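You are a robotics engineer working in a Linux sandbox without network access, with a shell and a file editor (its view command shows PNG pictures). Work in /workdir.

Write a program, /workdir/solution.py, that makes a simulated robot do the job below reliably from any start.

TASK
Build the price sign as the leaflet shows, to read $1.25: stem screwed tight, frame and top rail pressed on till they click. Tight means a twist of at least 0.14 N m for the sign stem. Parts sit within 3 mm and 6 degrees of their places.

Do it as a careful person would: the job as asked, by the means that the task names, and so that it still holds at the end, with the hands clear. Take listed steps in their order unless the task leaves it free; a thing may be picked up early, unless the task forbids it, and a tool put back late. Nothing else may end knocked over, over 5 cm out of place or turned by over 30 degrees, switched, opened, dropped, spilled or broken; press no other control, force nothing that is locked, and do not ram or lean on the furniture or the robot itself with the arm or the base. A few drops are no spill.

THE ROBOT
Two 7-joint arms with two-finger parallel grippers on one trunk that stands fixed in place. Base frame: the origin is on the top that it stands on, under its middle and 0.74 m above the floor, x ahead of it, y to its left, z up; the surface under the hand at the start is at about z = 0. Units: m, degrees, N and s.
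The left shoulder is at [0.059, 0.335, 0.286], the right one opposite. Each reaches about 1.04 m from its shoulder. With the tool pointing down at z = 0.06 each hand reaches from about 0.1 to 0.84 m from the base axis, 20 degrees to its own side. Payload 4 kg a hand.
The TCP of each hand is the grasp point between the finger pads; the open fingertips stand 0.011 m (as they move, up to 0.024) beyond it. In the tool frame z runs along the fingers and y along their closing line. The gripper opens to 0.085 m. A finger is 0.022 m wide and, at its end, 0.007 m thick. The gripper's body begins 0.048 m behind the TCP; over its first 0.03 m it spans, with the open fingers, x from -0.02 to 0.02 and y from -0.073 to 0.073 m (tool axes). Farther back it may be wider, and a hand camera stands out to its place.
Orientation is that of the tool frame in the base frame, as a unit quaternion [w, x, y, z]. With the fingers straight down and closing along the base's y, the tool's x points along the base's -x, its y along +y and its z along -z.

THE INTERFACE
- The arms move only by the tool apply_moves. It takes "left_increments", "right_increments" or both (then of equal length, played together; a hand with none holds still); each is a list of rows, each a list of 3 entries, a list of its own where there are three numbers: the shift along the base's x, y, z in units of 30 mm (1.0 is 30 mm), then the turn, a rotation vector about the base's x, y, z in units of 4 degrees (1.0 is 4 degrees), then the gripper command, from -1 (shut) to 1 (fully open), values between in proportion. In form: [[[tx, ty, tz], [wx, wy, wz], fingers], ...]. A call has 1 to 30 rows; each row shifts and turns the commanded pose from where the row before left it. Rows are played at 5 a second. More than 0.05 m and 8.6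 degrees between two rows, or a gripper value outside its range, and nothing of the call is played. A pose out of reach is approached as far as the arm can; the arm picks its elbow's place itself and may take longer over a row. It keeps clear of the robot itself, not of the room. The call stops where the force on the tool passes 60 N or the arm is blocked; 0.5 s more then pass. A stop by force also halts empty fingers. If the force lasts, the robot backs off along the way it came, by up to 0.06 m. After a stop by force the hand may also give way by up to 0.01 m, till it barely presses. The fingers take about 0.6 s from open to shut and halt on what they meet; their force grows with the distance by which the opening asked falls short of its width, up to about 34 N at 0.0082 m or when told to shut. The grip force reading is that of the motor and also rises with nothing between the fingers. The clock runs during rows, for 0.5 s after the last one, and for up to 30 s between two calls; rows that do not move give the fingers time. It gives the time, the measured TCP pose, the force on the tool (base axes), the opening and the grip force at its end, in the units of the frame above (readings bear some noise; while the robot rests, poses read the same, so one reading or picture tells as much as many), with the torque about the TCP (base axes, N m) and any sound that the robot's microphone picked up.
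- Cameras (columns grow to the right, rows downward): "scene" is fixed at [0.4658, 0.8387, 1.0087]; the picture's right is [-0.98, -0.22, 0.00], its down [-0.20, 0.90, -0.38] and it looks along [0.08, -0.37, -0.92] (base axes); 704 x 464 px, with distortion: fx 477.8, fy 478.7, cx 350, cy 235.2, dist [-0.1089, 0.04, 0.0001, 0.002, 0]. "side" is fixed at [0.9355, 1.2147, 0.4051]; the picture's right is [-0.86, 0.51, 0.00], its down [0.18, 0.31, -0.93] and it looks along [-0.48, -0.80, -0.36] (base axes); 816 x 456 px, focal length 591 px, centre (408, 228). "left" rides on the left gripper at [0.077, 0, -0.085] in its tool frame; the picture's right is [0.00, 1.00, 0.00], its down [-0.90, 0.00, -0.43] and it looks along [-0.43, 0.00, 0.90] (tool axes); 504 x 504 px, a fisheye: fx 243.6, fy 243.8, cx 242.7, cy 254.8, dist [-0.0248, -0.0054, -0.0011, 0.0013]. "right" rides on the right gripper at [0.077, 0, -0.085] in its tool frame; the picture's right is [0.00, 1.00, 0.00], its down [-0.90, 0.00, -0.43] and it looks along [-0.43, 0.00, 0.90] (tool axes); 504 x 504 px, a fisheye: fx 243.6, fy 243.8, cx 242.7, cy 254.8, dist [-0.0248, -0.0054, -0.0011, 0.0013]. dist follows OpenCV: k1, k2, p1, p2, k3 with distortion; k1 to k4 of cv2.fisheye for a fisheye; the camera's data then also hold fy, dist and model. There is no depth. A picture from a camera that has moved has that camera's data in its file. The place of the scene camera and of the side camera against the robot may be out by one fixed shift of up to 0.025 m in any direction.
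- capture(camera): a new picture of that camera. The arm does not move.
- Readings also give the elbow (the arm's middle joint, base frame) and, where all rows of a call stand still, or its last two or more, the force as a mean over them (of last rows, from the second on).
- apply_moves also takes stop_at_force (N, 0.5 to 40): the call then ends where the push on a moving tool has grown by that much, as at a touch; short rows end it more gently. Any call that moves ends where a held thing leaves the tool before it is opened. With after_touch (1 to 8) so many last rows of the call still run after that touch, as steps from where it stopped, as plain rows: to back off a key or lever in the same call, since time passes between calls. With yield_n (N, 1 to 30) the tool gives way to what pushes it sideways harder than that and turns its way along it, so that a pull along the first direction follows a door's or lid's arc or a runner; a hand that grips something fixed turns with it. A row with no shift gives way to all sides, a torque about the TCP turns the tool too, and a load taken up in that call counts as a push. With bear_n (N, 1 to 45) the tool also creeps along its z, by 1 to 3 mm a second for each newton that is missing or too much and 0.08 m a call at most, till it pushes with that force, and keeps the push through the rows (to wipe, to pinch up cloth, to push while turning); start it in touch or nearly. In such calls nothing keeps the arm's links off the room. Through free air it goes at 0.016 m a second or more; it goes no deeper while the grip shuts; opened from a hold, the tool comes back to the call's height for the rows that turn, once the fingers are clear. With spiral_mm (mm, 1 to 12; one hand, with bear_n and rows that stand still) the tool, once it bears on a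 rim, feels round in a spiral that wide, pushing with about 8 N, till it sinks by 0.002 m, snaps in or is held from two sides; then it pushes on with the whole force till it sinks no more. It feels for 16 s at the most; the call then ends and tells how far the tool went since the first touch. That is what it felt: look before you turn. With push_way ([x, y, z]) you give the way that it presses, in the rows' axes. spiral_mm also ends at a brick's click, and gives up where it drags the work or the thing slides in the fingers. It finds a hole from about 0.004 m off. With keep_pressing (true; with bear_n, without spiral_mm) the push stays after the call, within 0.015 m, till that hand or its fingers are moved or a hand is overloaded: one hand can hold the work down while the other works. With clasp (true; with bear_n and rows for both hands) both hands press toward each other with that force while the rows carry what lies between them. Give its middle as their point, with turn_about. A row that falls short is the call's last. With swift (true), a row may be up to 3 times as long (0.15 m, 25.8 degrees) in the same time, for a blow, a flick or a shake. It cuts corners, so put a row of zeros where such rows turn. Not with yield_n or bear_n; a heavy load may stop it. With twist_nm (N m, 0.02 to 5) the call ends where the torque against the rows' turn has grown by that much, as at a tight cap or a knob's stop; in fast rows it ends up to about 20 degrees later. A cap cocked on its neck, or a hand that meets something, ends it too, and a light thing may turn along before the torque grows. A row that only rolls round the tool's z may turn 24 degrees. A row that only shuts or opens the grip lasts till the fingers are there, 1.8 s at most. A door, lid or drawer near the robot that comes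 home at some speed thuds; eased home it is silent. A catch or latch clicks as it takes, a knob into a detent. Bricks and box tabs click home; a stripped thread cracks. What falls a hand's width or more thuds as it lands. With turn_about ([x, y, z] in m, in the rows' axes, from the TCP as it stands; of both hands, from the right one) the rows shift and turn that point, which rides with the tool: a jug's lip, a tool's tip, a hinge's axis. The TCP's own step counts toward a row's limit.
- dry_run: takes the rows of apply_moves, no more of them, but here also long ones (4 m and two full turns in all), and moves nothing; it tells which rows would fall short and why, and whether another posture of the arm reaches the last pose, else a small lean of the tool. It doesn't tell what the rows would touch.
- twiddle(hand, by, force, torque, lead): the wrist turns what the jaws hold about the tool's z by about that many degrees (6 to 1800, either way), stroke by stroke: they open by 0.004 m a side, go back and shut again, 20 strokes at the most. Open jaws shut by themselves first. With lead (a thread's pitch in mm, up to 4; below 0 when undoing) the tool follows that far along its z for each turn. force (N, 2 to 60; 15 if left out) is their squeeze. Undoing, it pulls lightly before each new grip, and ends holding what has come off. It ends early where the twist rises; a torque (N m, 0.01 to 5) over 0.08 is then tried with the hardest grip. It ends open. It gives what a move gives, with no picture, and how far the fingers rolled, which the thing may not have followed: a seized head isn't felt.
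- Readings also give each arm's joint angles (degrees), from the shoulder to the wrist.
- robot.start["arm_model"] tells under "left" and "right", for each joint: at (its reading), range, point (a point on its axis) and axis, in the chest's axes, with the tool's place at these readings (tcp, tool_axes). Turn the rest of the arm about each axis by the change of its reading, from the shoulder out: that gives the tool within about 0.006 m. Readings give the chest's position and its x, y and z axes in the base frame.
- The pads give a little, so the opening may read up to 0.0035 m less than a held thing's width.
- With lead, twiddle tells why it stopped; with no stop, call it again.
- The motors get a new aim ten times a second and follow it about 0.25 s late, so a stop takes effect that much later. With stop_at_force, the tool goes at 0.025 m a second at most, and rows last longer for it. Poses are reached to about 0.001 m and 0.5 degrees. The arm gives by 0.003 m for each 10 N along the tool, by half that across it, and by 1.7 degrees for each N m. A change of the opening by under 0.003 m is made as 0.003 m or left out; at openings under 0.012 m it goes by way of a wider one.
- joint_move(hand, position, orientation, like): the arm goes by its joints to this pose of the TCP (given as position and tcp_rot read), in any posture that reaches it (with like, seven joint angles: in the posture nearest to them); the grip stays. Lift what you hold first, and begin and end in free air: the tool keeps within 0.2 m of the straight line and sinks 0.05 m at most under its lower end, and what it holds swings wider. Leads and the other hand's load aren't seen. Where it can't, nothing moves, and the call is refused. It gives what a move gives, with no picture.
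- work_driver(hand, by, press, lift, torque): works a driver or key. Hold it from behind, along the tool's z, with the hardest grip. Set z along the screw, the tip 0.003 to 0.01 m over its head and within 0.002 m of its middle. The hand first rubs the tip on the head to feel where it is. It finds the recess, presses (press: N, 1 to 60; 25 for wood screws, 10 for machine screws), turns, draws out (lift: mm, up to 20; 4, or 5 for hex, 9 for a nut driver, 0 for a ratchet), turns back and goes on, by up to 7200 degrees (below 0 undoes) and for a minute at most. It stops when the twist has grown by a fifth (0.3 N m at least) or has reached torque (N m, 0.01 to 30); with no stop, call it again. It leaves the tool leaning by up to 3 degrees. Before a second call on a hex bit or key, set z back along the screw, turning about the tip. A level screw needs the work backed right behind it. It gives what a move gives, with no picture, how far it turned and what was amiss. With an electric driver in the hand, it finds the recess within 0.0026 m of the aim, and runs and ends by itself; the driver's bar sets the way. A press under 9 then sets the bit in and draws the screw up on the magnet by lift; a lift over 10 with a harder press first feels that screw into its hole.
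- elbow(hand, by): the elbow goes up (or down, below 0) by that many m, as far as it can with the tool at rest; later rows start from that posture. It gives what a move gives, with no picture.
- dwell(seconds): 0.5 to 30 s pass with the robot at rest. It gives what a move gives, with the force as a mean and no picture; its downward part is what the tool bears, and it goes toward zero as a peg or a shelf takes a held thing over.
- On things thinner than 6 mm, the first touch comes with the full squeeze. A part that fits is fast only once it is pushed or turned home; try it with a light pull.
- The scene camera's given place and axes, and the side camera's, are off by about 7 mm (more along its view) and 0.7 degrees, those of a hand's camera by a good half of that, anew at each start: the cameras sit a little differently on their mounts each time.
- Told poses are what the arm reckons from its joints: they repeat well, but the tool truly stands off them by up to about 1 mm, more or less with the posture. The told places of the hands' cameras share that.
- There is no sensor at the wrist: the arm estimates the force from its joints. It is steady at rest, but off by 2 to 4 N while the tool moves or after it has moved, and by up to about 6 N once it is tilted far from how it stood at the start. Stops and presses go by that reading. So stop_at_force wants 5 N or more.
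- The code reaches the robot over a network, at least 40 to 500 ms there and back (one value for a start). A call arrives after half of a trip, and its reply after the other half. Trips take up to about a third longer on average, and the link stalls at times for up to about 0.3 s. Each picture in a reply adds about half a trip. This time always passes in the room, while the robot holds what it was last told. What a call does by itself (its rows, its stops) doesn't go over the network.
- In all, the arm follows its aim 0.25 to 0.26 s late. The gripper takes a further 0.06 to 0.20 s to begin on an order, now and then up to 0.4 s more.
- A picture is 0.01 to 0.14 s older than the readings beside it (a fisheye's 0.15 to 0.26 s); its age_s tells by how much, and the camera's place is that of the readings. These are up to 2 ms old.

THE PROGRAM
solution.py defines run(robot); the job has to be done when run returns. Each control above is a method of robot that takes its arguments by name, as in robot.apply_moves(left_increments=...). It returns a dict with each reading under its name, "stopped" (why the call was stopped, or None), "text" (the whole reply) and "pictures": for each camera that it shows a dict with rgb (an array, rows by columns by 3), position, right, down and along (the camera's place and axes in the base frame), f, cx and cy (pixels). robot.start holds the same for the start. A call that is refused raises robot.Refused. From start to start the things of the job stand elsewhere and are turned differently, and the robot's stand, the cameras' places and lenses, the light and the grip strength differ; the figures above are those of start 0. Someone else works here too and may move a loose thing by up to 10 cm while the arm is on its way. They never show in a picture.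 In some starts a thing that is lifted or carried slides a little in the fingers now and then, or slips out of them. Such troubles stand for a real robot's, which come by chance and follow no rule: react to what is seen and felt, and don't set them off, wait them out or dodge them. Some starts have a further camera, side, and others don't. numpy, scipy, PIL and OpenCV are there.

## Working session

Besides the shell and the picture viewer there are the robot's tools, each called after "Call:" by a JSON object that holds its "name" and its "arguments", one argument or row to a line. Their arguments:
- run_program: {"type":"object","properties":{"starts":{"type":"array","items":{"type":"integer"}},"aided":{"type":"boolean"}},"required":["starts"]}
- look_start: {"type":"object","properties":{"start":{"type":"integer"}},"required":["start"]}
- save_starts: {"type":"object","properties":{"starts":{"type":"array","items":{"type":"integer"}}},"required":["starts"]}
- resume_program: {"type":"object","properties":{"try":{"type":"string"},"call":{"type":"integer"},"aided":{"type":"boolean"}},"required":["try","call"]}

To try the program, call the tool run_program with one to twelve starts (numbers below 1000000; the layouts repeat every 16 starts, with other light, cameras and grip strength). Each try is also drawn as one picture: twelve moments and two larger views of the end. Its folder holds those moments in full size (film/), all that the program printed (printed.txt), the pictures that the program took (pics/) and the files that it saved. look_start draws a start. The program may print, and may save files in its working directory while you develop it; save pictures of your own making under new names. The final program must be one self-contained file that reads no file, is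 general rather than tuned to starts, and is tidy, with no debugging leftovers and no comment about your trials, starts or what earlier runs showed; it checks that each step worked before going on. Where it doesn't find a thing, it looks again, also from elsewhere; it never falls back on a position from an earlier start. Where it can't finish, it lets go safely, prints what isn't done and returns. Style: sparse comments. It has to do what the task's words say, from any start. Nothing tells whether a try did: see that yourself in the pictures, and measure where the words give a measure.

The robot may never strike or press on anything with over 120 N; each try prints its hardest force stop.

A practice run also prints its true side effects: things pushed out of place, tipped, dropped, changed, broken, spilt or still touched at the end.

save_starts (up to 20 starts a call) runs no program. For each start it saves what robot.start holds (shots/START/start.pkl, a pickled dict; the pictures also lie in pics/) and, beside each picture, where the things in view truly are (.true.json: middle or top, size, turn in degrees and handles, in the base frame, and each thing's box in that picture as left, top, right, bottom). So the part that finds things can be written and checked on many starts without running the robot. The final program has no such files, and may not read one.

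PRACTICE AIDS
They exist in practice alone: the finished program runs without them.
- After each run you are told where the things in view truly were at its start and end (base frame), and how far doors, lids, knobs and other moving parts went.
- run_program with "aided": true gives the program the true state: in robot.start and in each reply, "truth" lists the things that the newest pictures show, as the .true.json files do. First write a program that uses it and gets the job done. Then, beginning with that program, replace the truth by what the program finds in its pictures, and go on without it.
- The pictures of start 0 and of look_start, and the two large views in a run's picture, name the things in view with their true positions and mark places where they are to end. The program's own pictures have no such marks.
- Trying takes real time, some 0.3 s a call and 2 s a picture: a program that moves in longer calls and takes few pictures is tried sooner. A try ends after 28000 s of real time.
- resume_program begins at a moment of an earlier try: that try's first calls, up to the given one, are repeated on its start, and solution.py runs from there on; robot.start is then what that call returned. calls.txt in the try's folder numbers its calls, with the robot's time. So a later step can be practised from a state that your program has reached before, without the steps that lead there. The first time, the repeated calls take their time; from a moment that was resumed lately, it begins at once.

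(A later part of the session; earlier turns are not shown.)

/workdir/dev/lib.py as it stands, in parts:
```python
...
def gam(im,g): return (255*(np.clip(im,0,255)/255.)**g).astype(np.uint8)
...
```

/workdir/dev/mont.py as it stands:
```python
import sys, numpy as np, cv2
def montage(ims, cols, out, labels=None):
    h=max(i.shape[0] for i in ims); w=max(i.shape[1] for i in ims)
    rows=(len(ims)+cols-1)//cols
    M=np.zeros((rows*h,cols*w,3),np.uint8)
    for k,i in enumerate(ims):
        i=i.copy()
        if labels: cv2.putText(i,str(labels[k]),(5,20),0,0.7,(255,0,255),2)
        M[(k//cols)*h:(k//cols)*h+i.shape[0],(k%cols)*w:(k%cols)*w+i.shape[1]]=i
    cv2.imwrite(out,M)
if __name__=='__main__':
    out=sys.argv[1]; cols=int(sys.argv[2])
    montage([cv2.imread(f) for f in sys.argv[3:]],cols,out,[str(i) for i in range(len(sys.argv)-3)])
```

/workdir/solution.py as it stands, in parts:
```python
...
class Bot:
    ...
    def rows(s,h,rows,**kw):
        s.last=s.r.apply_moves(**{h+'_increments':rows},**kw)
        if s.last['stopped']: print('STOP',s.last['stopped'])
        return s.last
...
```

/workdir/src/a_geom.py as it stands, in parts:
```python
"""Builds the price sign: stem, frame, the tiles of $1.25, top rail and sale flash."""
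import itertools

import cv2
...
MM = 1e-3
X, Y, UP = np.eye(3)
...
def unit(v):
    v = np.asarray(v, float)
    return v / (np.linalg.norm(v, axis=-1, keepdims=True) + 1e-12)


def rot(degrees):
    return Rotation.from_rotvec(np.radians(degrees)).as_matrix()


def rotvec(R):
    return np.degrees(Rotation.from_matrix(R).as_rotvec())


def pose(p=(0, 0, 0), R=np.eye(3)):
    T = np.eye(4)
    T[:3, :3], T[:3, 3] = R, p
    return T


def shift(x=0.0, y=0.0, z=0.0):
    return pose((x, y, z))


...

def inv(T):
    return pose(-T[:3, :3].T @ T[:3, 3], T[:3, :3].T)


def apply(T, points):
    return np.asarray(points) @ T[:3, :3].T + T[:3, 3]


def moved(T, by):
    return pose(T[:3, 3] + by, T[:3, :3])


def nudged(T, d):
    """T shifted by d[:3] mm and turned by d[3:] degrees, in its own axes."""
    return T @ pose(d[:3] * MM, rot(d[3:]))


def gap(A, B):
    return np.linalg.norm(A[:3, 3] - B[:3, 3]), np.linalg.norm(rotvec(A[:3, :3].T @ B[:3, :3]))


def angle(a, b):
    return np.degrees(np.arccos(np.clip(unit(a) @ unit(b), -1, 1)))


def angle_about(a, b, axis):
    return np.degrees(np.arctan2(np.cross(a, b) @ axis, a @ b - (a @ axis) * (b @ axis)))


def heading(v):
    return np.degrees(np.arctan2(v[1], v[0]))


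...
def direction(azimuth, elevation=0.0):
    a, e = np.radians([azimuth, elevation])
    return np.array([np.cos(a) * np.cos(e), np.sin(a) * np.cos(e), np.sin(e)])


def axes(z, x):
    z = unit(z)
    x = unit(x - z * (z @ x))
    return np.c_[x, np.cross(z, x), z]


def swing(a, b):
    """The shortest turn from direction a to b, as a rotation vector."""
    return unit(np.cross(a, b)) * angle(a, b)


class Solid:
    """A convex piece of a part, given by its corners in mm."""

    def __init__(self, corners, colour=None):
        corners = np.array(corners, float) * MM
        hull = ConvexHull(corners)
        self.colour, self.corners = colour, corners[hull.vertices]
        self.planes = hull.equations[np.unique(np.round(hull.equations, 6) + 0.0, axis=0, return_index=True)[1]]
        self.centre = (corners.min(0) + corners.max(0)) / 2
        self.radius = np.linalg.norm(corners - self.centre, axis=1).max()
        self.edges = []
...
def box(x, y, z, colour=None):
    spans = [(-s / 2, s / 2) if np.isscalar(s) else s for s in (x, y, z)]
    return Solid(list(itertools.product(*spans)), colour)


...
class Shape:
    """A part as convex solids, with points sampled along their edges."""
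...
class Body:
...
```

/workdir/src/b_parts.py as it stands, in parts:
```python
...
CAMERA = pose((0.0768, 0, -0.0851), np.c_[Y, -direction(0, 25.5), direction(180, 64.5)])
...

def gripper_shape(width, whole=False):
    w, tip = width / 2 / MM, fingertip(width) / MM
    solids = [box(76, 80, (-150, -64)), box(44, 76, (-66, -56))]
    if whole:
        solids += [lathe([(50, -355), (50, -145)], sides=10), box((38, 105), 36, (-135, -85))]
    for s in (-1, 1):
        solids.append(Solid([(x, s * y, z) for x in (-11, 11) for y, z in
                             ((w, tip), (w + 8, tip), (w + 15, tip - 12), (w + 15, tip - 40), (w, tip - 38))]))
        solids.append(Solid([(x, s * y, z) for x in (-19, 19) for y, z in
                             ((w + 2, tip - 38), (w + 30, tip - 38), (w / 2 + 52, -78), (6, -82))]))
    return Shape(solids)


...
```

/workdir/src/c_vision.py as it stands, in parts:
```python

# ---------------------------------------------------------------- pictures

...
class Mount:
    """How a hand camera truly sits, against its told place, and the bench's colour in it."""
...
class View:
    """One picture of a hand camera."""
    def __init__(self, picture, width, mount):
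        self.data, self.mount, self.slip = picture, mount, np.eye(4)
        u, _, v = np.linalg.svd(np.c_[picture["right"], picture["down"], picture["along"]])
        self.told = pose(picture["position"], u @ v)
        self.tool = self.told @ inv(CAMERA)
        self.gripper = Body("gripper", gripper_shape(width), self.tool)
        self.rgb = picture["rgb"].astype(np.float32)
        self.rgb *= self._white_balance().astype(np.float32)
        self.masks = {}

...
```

```bash
cd /workdir; df -h . | tail -1; python - <<'EOF'
import re
p='src/a_geom.py'; s=open(p).read()
s=s.replace('''import itertools
''','''import functools
import itertools
''')
s=s.replace('''def pose(p=(0, 0, 0), R=np.eye(3)):
    T = np.eye(4)
    T[:3, :3], T[:3, 3] = R, p
    return T
''','''def pose(p=(0, 0, 0), R=np.eye(3)):
    T = np.zeros(np.broadcast_shapes(np.shape(p)[:-1], np.shape(R)[:-2]) + (4, 4))
    T[..., :3, :3], T[..., :3, 3], T[..., 3, 3] = R, p, 1
    return T
''')
s=s.replace('''def inv(T):
    return pose(-T[:3, :3].T @ T[:3, 3], T[:3, :3].T)
''','''def inv(T):
    R = np.swapaxes(T[..., :3, :3], -1, -2)
    return pose(-(R @ T[..., :3, 3:])[..., 0], R)
''')
s=s.replace('''    return pose(T[:3, 3] + by, T[:3, :3])
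''','''    return pose(T[..., :3, 3] + by, T[..., :3, :3])
''')
s=s.replace('''    return T @ pose(d[:3] * MM, rot(d[3:]))
''','''    return T @ pose(d[..., :3] * MM, rot(d[..., 3:]))
''')
s=s.replace('''def angle(a, b):
    return np.degrees(np.arccos(np.clip(unit(a) @ unit(b), -1, 1)))


def angle_about(a, b, axis):
    return np.degrees(np.arctan2(np.cross(a, b) @ axis, a @ b - (a @ axis) * (b @ axis)))
''','''def dot(a, b):
    return (a * b).sum(-1)


def angle(a, b):
    return np.degrees(np.arccos(np.clip(dot(unit(a), unit(b)), -1, 1)))


def angle_about(a, b, axis):
    return np.degrees(np.arctan2(dot(np.cross(a, b), axis), dot(a, b) - dot(a, axis) * dot(b, axis)))
''')
s=s.replace('''    return unit(np.cross(a, b)) * angle(a, b)

''','''    return unit(np.cross(a, b)) * angle(a, b)


def between(A, B, step, sweep=7.0, long_way=False):
    """Even steps from pose A to B: the z axis swings the short way while the pose rolls about it."""
    tilt, way = swing(A[:3, 2], B[:3, 2]), B[:3, 3] - A[:3, 3]
    roll = angle_about(rot(tilt) @ A[:3, 0], B[:3, 0], B[:3, 2])
    roll -= np.copysign(360, roll) * long_way
    count = np.ceil(max(1, np.linalg.norm(way) / step, np.hypot(np.linalg.norm(tilt), roll) / sweep))
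    t = np.arange(1, count + 1)[:, None] / count
    return pose(A[:3, 3] + t * way, rot(t * tilt) @ A[:3, :3] @ rot(t * roll * UP))

''')
open(p,'w').write(s)
EOF
cat > src/e_arm.py <<'EOF'


# ---------------------------------------------------------------- the arms

UPPER_ARM, FOREARM, HAND = 0.4208, 0.3143, 0.3097
OPEN, CARRY_HEIGHT = 0.085, 0.08


class Trouble(Exception):
    """Something went wrong that another attempt may cure."""


class Hand:
    def __init__(self, cell, name):
        self.cell, self.name, self.mount = cell, name, Mount()
        start = cell.reply
        self.shoulder = np.add(start["chest position"], start["arm_model"][name]["point"][1])
        self.aim, self.opening = self.T, self.reading("width")
        self.load = self.hold = None

    def reading(self, key):
        return np.array(self.cell.reply[f"{self.name}_{key}"])

    @property
    def T(self):
        return pose(self.reading("position"), Rotation.from_quat(np.roll(self.reading("tcp_rot"), -1)).as_matrix())

    def posture(self, T):
        """With the elbow up: how near the arm is to each of its limits (1 at the limit), and the last joint."""
        along = T[..., :3, 2]
        to_wrist = T[..., :3, 3] - HAND * along - self.shoulder
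        span, out = np.linalg.norm(to_wrist, axis=-1, keepdims=True), unit(to_wrist)
        a = (UPPER_ARM ** 2 - FOREARM ** 2 + span ** 2) / (2 * span)
        upper = a * out + np.sqrt(np.maximum(UPPER_ARM ** 2 - a * a, 1e-4)) * unit(UP - out * out[..., 2:])
        fore = unit(to_wrist - upper)
        hinge = unit(np.cross(fore, along))
        j5 = angle_about(unit(np.cross(upper, fore)), hinge, fore)
        j7 = angle_about(hinge, -T[..., :3, 1], along)
        return np.abs(np.stack([(span[..., 0] - 0.51) / 0.212, j5 / 125, (angle(fore, along) - 62) / 46, j7 / 150], -1)), j7

    def strain(self, T):
        """A cost for each pose: small for easy postures, infinite beyond the limits."""
        use = self.posture(T)[0]
        return np.where(use.max(-1) > 1, np.inf, (use ** 4).sum(-1) + 0.3 * use[..., 3] ** 2)

    def body(self, T, width):
        return Body(self.name, gripper_shape(round(float(width), 3), True), T)

    def clearance(self, T, width=None, carrying=True, spare=()):
        """The room round the hand at that pose, and round what it carries."""
        own = [self.body(T, self.reading("width") if width is None else width)]
        if self.load and carrying:
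            own.append(Body("load", self.load.shape, T @ self.hold))
        return min(a.clearance(b) for a in own for b in self.cell.obstacles(self) if b not in spare)

    def lowest(self, T):
        corners = self.body(T, self.reading("width")).shape.corners
        if self.load:
            corners = np.vstack([corners, apply(self.hold, self.load.shape.corners)])
        return apply(T, corners)[:, 2].min()

    def leg(self, A, B, margin):
        """A straight, free way from A to B that the joints can follow, or None."""
        if gap(A, B) < (1e-6, 0):
            return []
        far = np.linalg.norm((A - B)[:2, 3]) > 0.06 and not self.cell.working_close
        for long_way in (False, True):
            steps = between(A, B, 0.028, long_way=long_way)
            use, j7 = self.posture(np.array([A, *steps]))
            if (use <= np.maximum(1.05, use[0] + 0.03)).all() and np.abs(np.diff(j7)).max() < 60:
                if all((not far or self.lowest(T) > CARRY_HEIGHT) and self.clearance(T) > margin for T in steps[::-1]):
                    return [*steps, B]
        return None

    def route(self, goal):
        """The shortest of some ways to the goal, over lifted ends and the middle of the arm's range."""
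        start = self.aim
        margin = min(0.02, self.clearance(start), self.clearance(goal)) - 0.002
        middle = self.shoulder * (1, 1, 0) + 0.43 * direction(heading(goal[:3, 3] + start[:3, 3] - 2 * self.shoulder))
        outward = unit((middle - self.shoulder) * (1, 1, 0))
        ends = [[T] + [moved(T, UP * h) for h in (0.03, 0.07, 0.12, 0.2)] + [T @ shift(z=-0.08)] for T in (start, goal)]
        vias = [[]] + [[pose(middle + UP * h, axes(-UP, outward))] for h in (0.25, 0.38)]
        ways = [[start, a, *via, b, goal] for a in ends[0] for via in vias for b in ends[1]]
        ways.sort(key=lambda way: sum(np.dot(gap(A, B), (1, 0.002)) for A, B in zip(way, way[1:])))
        legs = {}
        for way in ways:
            for A, B in zip(way, way[1:]):
                if (id(A), id(B)) not in legs:
                    legs[id(A), id(B)] = self.leg(A, B, margin)
                if legs[id(A), id(B)] is None:
                    break
            else:
                return [T for A, B in zip(way, way[1:]) for T in legs[id(A), id(B)]]
        return None

    def call(self, control, **arguments):
        """Makes a call that may move this arm, and keeps track of the aim and the load."""
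        reply = self.cell.call(control, **arguments)
        if reply["stopped"] or control != "apply_moves":
            self.aim = self.T
        if self.load:
            self.load.T = self.T @ self.hold
        for hand in self.cell.hands:
            if hand.load and hand.opening == 0 and hand.reading("width") < 0.4 * hand.load_width:
                thing, hand.load = hand.load, None
                if not any(h.load is thing for h in self.cell.hands):
                    thing.lost = True
                    raise Trouble(f"the {thing.name} slipped out of the fingers")
        return reply

    def play(self, poses, **options):
        """Plays the poses as rows, till their end or a stop."""
        fingers = float(np.clip(2 * self.opening / OPEN - 1, -1, 1))
        for first in range(0, len(poses), 30):
            part = [self.aim, *poses[first:first + 30]]
            rows = [[((B - A)[:3, 3] / 0.03).tolist(), (rotvec(B[:3, :3] @ A[:3, :3].T) / 4).tolist(), fingers]
                    for A, B in zip(part, part[1:])]
            self.aim = part[-1]
            reply = self.call("apply_moves", **{self.name + "_increments": rows}, **options)
            if reply["stopped"]:
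                break
        return reply

    def go(self, poses):
        """Plays a free move and makes sure that the hand arrives."""
        goal = poses[-1]
        for _ in range(3):
            stopped = self.play([*poses, goal])["stopped"]
            if stopped:
                raise Trouble(f"the {self.name} arm was stopped on its way ({stopped})")
            off, turned = gap(self.T, goal)
            if off < 0.002 and turned < 1.2:
                self.aim = nudged(self.aim, 0.25 * difference(self.aim, self.T))
                return
            self.aim = self.T
            poses = between(self.aim, goal, 0.02)
        if off > 0.005 or turned > 3:
            raise Trouble(f"the {self.name} arm did not reach its aim")

    def line(self, goal, step=0.012):
        self.go(between(self.aim, goal, step))

    def travel(self, goal):
        way = self.route(goal)
        if way is None:
            raise Trouble(f"the {self.name} arm has no free way")
        self.go(way or [goal])

    def fingers(self, opening):
        self.opening = opening
        self.play([self.aim])

    def look(self):
        picture = self.cell.call("capture", camera=self.name)["pictures"][self.name]
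        view = View(picture, float(self.reading("width")), self.mount)
        if self.load:
            self.load.T = view.tool @ self.hold
        return view

    def look_from(self, target, eyes):
        """Takes a picture of the target from the first of these places that the camera can get to."""
        for eye in eyes:
            R = axes(target - eye, direction(17)) @ rot(np.arange(0, 360, 15)[:, None] * UP)
            tilts = np.repeat([10, 25, -8], len(R))
            T = pose(eye, np.tile(R, (3, 1, 1)) @ rot(tilts[:, None] * Y)) @ shift(*-CAMERA[:3, 3])
            effort = np.array([gap(self.aim, A)[1] for A in T]) / 400
            cost = self.strain(T) + effort + np.abs(tilts - 10) / 60
            for k in np.argsort(cost)[:10]:
                way = self.route(T[k]) if cost[k] < np.inf and self.clearance(T[k]) > 0.015 else None
                if way is not None:
                    self.go(way or [T[k]])
                    return self.look()
        return None
EOF
python - <<'EOF'
p='/workdir/src/a_geom.py'; s=open(p).read()
s=s.replace('''def gap(A, B):''','''def difference(A, B):
    """The nudge that takes A to B."""
    D = inv(A) @ B
    return np.r_[D[:3, 3] / MM, rotvec(D[:3, :3])]


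def gap(A, B):''')
open(p,'w').write(s)
p='/workdir/src/b_parts.py'; s=open(p).read()
s=s.replace('''def gripper_shape(width, whole=False):''','''@functools.lru_cache(None)
def gripper_shape(width, whole=False):''')
s=s.replace('''box((38, 105), 36, (-135, -85))]''','''box((38, 105), 36, (-135, -85)),
                   box((-56, -38), 60, (-138, -88)), box((38, 88), 92, (-185, -138))]''')
open(p,'w').write(s)
p='/workdir/src/c_vision.py'; s=open(p).read()
s=s.replace('gripper_shape(width), self.tool','gripper_shape(round(width, 3)), self.tool')
open(p,'w').write(s)
EOF
cat > dev/rec.py <<'EOF'


_run = run
def run(robot):
    import pickle, traceback, time
    log = []
    def slim(r):
        return {**r, "pictures": {c: {k: v for k, v in p.items() if k != "rgb"} for c, p in r["pictures"].items()}}
    class Proxy:
        start, Refused = robot.start, robot.Refused
        def __getattr__(self, name):
            def f(**kw):
                try:
                    r = getattr(robot, name)(**kw)
                except robot.Refused as e:
                    log.append((name, kw, str(e))); raise
                log.append((name, kw, slim(r))); return r
            return f
    log.append(("start", {}, slim(robot.start)))
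    t0 = time.time()
    try:
        _run(Proxy())
    except Exception:
        print(traceback.format_exc())
    finally:
        pickle.dump(log, open("log.pkl", "wb"))
        print("REAL %.0f s, CPU %.0f s" % (time.time() - t0, time.process_time()))
EOF
cat > dev/build.py <<'EOF'
import sys, glob, re
dev = 'final' not in sys.argv
extra = [a for a in sys.argv[1:] if a.endswith('.py')]
s = ''.join(open(f).read() for f in sorted(glob.glob('/workdir/src/*.py')))
if dev: s += ''.join('\n\n'+open(f).read() for f in extra) + open('/workdir/dev/rec.py').read()
else: s = ''.join(l for l in s.splitlines(True) if not l.rstrip().endswith('#DEV'))
compile(s, 'solution.py', 'exec'); open('/workdir/solution.py', 'w').write(s); print(len(s.splitlines()), 'lines')
EOF
```

```text
/dev/vda        252G  1.6G   80G   2% /
```

```bash
cd /workdir; cat > src/f_cell.py <<'EOF'


# ---------------------------------------------------------------- the workplace

BENCH = pose((0.55, 0.55, 0), rot([0, 0, 45]))
TOP = Body("bench", Shape([box(1600, (-480, 140), (-40, 0))]), BENCH)
SURROUNDINGS = [TOP, Body("wall", Shape([box(2400, (-500, -400), (0, 1200))]), BENCH),
                Body("stand", Shape([box((-900, -420), (-480, 140), (0, 130))]), BENCH),
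                Body("next workplace", Shape([box((400, 900), (-480, 140), (0, 170))]), BENCH)]
UNSEEN = Body("unseen", Shape([box(900, (-400, -130), (0, 275)), box(900, (-130, 140), (0, 200))]), BENCH)


class Cell:
    def __init__(self, robot):
        self.robot, self.reply = robot, dict(robot.start)
        self.things, self.working_close = {}, False
        self.hands = self.left, self.right = Hand(self, "left"), Hand(self, "right")

    def call(self, control, **arguments):
        try:
            reply = getattr(self.robot, control)(**arguments)
        except self.robot.Refused as refusal:
            raise Trouble(f"a call was refused ({refusal})") from None
        self.reply.update(reply)
        return reply

    def obstacles(self, hand):
        other = self.right if hand is self.left else self.left
        things = [t for t in self.things.values() if t is not hand.load and not t.lost]
        return [*SURROUNDINGS, *things, other.body(other.aim, other.reading("width"))] + [UNSEEN] * (not self.things)

    def survey(self):
        views = []
        for eye, target in (((-250, 120, 400), (-160, -50)), ((-190, -110, 440), (-160, -30)), ((110, -70, 440), (150, -30)),
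                            ((210, 130, 390), (150, -50)), ((-30, 230, 360), (-20, -60))):
            eyes = [apply(BENCH, np.multiply(eye, (k, 1, 1)) * MM) for k in (1, 0.8, 0.6)]
            views.append(self.left.look_from(apply(BENCH, np.r_[target, 0] * MM), eyes))
        return [v for v in views if v]
EOF
cat > dev/e8.py <<'EOF'
def run(robot):
    import time
    c = Cell(robot); t=time.time()
    v = c.survey(); print(len(v), c.reply['t'], time.time()-t)
    T={t['name']:t for t in robot.start['truth']}
    b=np.array(T['numeral block']['centre']); y=T['numeral block']['yaw']
    c.things={'x':Body('x',Shape([box(500,(-400,-130),(0,275)),box(900,(-130,140),(0,120))]),BENCH)}; c.things['x'].lost=False
    print(c.left.look_from(b+UP*0.03,[b+UP*0.03+0.26*direction(y-90+d,50) for d in (0,20,-20)]) is not None)
    print(c.reply['left_joint angles'], c.left.posture(c.left.aim))
EOF
python dev/build.py dev/e8.py
```

```text
732 lines
```

Call:
{"name": "run_program", "arguments": {
  "starts": [0,1],
  "aided": true
}}

```text
start 0: the program ran to its end; ended at 25 s after 12 calls; force stops 0; side effects: none; picture: runs/013_start0/film.png
truly, at the start (base frame, m): sign foot middle [0.603, 0.432, 0.016], turned 150.0 degrees; sale flash middle [0.745, 0.639, 0.044], turned -129.0 degrees; dollar tile middle [0.444, 0.249, 0.038], turned -137.0 degrees; numeral one tile middle [0.544, 0.247, 0.038], turned -137.0 degrees; numeral two tile middle [0.492, 0.198, 0.038], turned -137.0 degrees; numeral five tile middle [0.449, 0.349, 0.038], turned -137.0 degrees; sign stem middle [0.471, 0.576, 0.012], turned 78.0 degrees; sign frame middle [0.778, 0.56, 0.059], turned -129.0 degrees; top rail middle [0.633, 0.716, 0.008], turned -96.0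 degrees; numeral nine tile middle [0.396, 0.3, 0.038], turned -137.0 degrees; numeral block middle [0.47, 0.273, 0.01], turned -137.0 degrees; numeral seven tile middle [0.497, 0.298, 0.038], turned -137.0 degrees; orange t-shirt middle [0.089, 0.135, 0.035], its own corners (two of the hem, then the upper outer ends) [[0.007, 0.193, 0.002], [0.052, 0.114, 0.001], [0.088, 0.036, 0.001], [0.12, 0.222, 0.001]], the middle of its top edge [0.185, 0.094, 0.01], 22% lying open
truly, at the end (base frame, m): sign foot middle [0.603, 0.432, 0.016], turned 150.0 degrees; sale flash middle [0.745, 0.639, 0.044], turned -129.0 degrees; dollar tile middle [0.444, 0.249, 0.038], turned -137.0 degrees; numeral one tile middle [0.544, 0.247, 0.038], turned -137.0 degrees; numeral two tile middle [0.492, 0.198, 0.038], turned -137.0 degrees; numeral five tile middle [0.449, 0.349, 0.038], turned -137.0 degrees; sign stem middle [0.471, 0.576, 0.012], turned 78.0 degrees; sign frame middle [0.778, 0.56, 0.059], turned -129.0 degrees; top rail middle [0.633, 0.716, 0.008], turned -96.0 degrees; numeral nine tile middle [0.396, 0.3, 0.038], turned -137.0 degrees; numeral seven tile middle [0.497, 0.298, 0.038], turned -137.0 degrees; numeral block middle [0.47, 0.273, 0.01], turned -137.0 degrees; orange t-shirt middle [0.089, 0.135, 0.035], its own corners (two of the hem, then the upper outer ends) [[0.007, 0.193, 0.002], [0.052, 0.114, 0.001], [0.088, 0.036, 0.001], [0.12, 0.222, 0.001]], the middle of its top edge [0.185, 0.094, 0.01], 22% lying open; leaflet middle [0.821, 0.353, 0.133], turned -133.0 degrees
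5 19.6 34.104835987091064
True
[-23.1, 11.5, -1.2, 124.9, -44.2, 42.9, -86.8] (array([0.74682424, 0.35765564, 0.42284553, 0.58294793]), np.float64(-87.44218937106037))
REAL 42 s, CPU 1 s

start 1: the program ran to its end; ended at 20 s after 12 calls; force stops 0; side effects: none; picture: runs/013_start1/film.png
truly, at the start (base frame, m): sign foot middle [0.619, 0.431, 0.016], turned -151.0 degrees; sale flash middle [0.791, 0.645, 0.044], turned -145.0 degrees; dollar tile middle [0.399, 0.307, 0.038], turned -143.0 degrees; numeral one tile middle [0.498, 0.294, 0.038], turned -143.0 degrees; numeral two tile middle [0.441, 0.251, 0.038], turned -143.0 degrees; numeral five tile middle [0.415, 0.406, 0.038], turned -143.0 degrees; sign stem middle [0.696, 0.687, 0.012], turned 74.0 degrees; sign frame middle [0.802, 0.561, 0.059], turned -145.0 degrees; top rail middle [0.586, 0.705, 0.008], turned 25.0 degrees; numeral nine tile middle [0.357, 0.363, 0.038], turned -143.0 degrees; numeral seven tile middle [0.456, 0.35, 0.038], turned -143.0 degrees; orange t-shirt middle [0.089, 0.135, 0.035], its own corners (two of the hem, then the upper outer ends) [[0.007, 0.193, 0.002], [0.052, 0.114, 0.001], [0.088, 0.036, 0.001], [0.12, 0.222, 0.001]], the middle of its top edge [0.185, 0.094, 0.01], 22% lying open; numeral block middle [0.428, 0.328, 0.01], turned -143.0 degrees
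truly, at the end (base frame, m): sign foot middle [0.619, 0.431, 0.016], turned -151.0 degrees; sale flash middle [0.791, 0.645, 0.044], turned -145.0 degrees; dollar tile middle [0.399, 0.307, 0.038], turned -143.0 degrees; numeral one tile middle [0.498, 0.294, 0.038], turned -143.0 degrees; numeral two tile middle [0.441, 0.251, 0.038], turned -143.0 degrees; numeral five tile middle [0.415, 0.406, 0.038], turned -143.0 degrees; sign stem middle [0.696, 0.687, 0.012], turned 74.0 degrees; sign frame middle [0.802, 0.561, 0.059], turned -145.0 degrees; top rail middle [0.586, 0.705, 0.008], turned 25.0 degrees; numeral nine tile middle [0.357, 0.363, 0.038], turned -143.0 degrees; numeral seven tile middle [0.456, 0.35, 0.038], turned -143.0 degrees; numeral block middle [0.428, 0.328, 0.01], turned -143.0 degrees; leaflet middle [0.741, 0.265, 0.133], turned -134.0 degrees; orange t-shirt middle [0.089, 0.135, 0.035], its own corners (two of the hem, then the upper outer ends) [[0.007, 0.193, 0.002], [0.052, 0.114, 0.001], [0.088, 0.036, 0.001], [0.12, 0.222, 0.001]], the middle of its top edge [0.185, 0.094, 0.01], 22% lying open
5 16.1 29.726836442947388
True
[-30.8, 13.8, 6.2, 121.9, -40.2, 54.8, -76.9] (array([0.66829585, 0.31344859, 0.19257203, 0.52844098]), np.float64(-79.26614757720017))
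REAL 36 s, CPU 1 s
```

```bash
cd /workdir; ls runs/013_start1/pics | tr '\n' ' '; cat >> dev/lib.py <<'EOF'
def loadlog(run):
    d=glob.glob(f'/workdir/runs/{run}')[0]; log=pickle.load(open(d+'/log.pkl','rb'))
    files={c:sorted(glob.glob(f'{d}/pics/*_{c}.png')) for c in ('left','right','scene','side')}
    k=dict.fromkeys(files,0)
    for name,kw,r in log:
        if isinstance(r,dict):
            for c,p in r['pictures'].items():
                p['rgb']=cv2.imread(files[c][k[c]])[...,::-1].copy(); k[c]+=1
    return log
def logviews(log,cam='left',mount=None):
    m=mount or Mount(); w=None; out=[]
    for name,kw,r in log:
        if isinstance(r,dict):
            w=r.get(cam+'_width',w)
            if cam in r['pictures']: out.append(View(r['pictures'][cam],w,m)); out[-1].truth={t['name']:t for t in r.get('truth',[])}
    return out
EOF
cd dev; python -c "
from lib import *
V=logviews(loadlog('013_start1'))[1:]
montage([cv2.resize(gam(v.rgb,0.8)[...,::-1],(420,420),interpolation=cv2.INTER_AREA) for v in V],3,'m.png')"
```

```text
000_left.json 000_left.png 000_right.json 000_right.png 000_scene.json 000_scene.png 000_side.json 000_side.png 002_left.json 002_left.png 005_left.json 005_left.png 007_left.json 007_left.png 010_left.json 010_left.png 012_left.json 012_left.png 015_left.json 015_left.png 
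```

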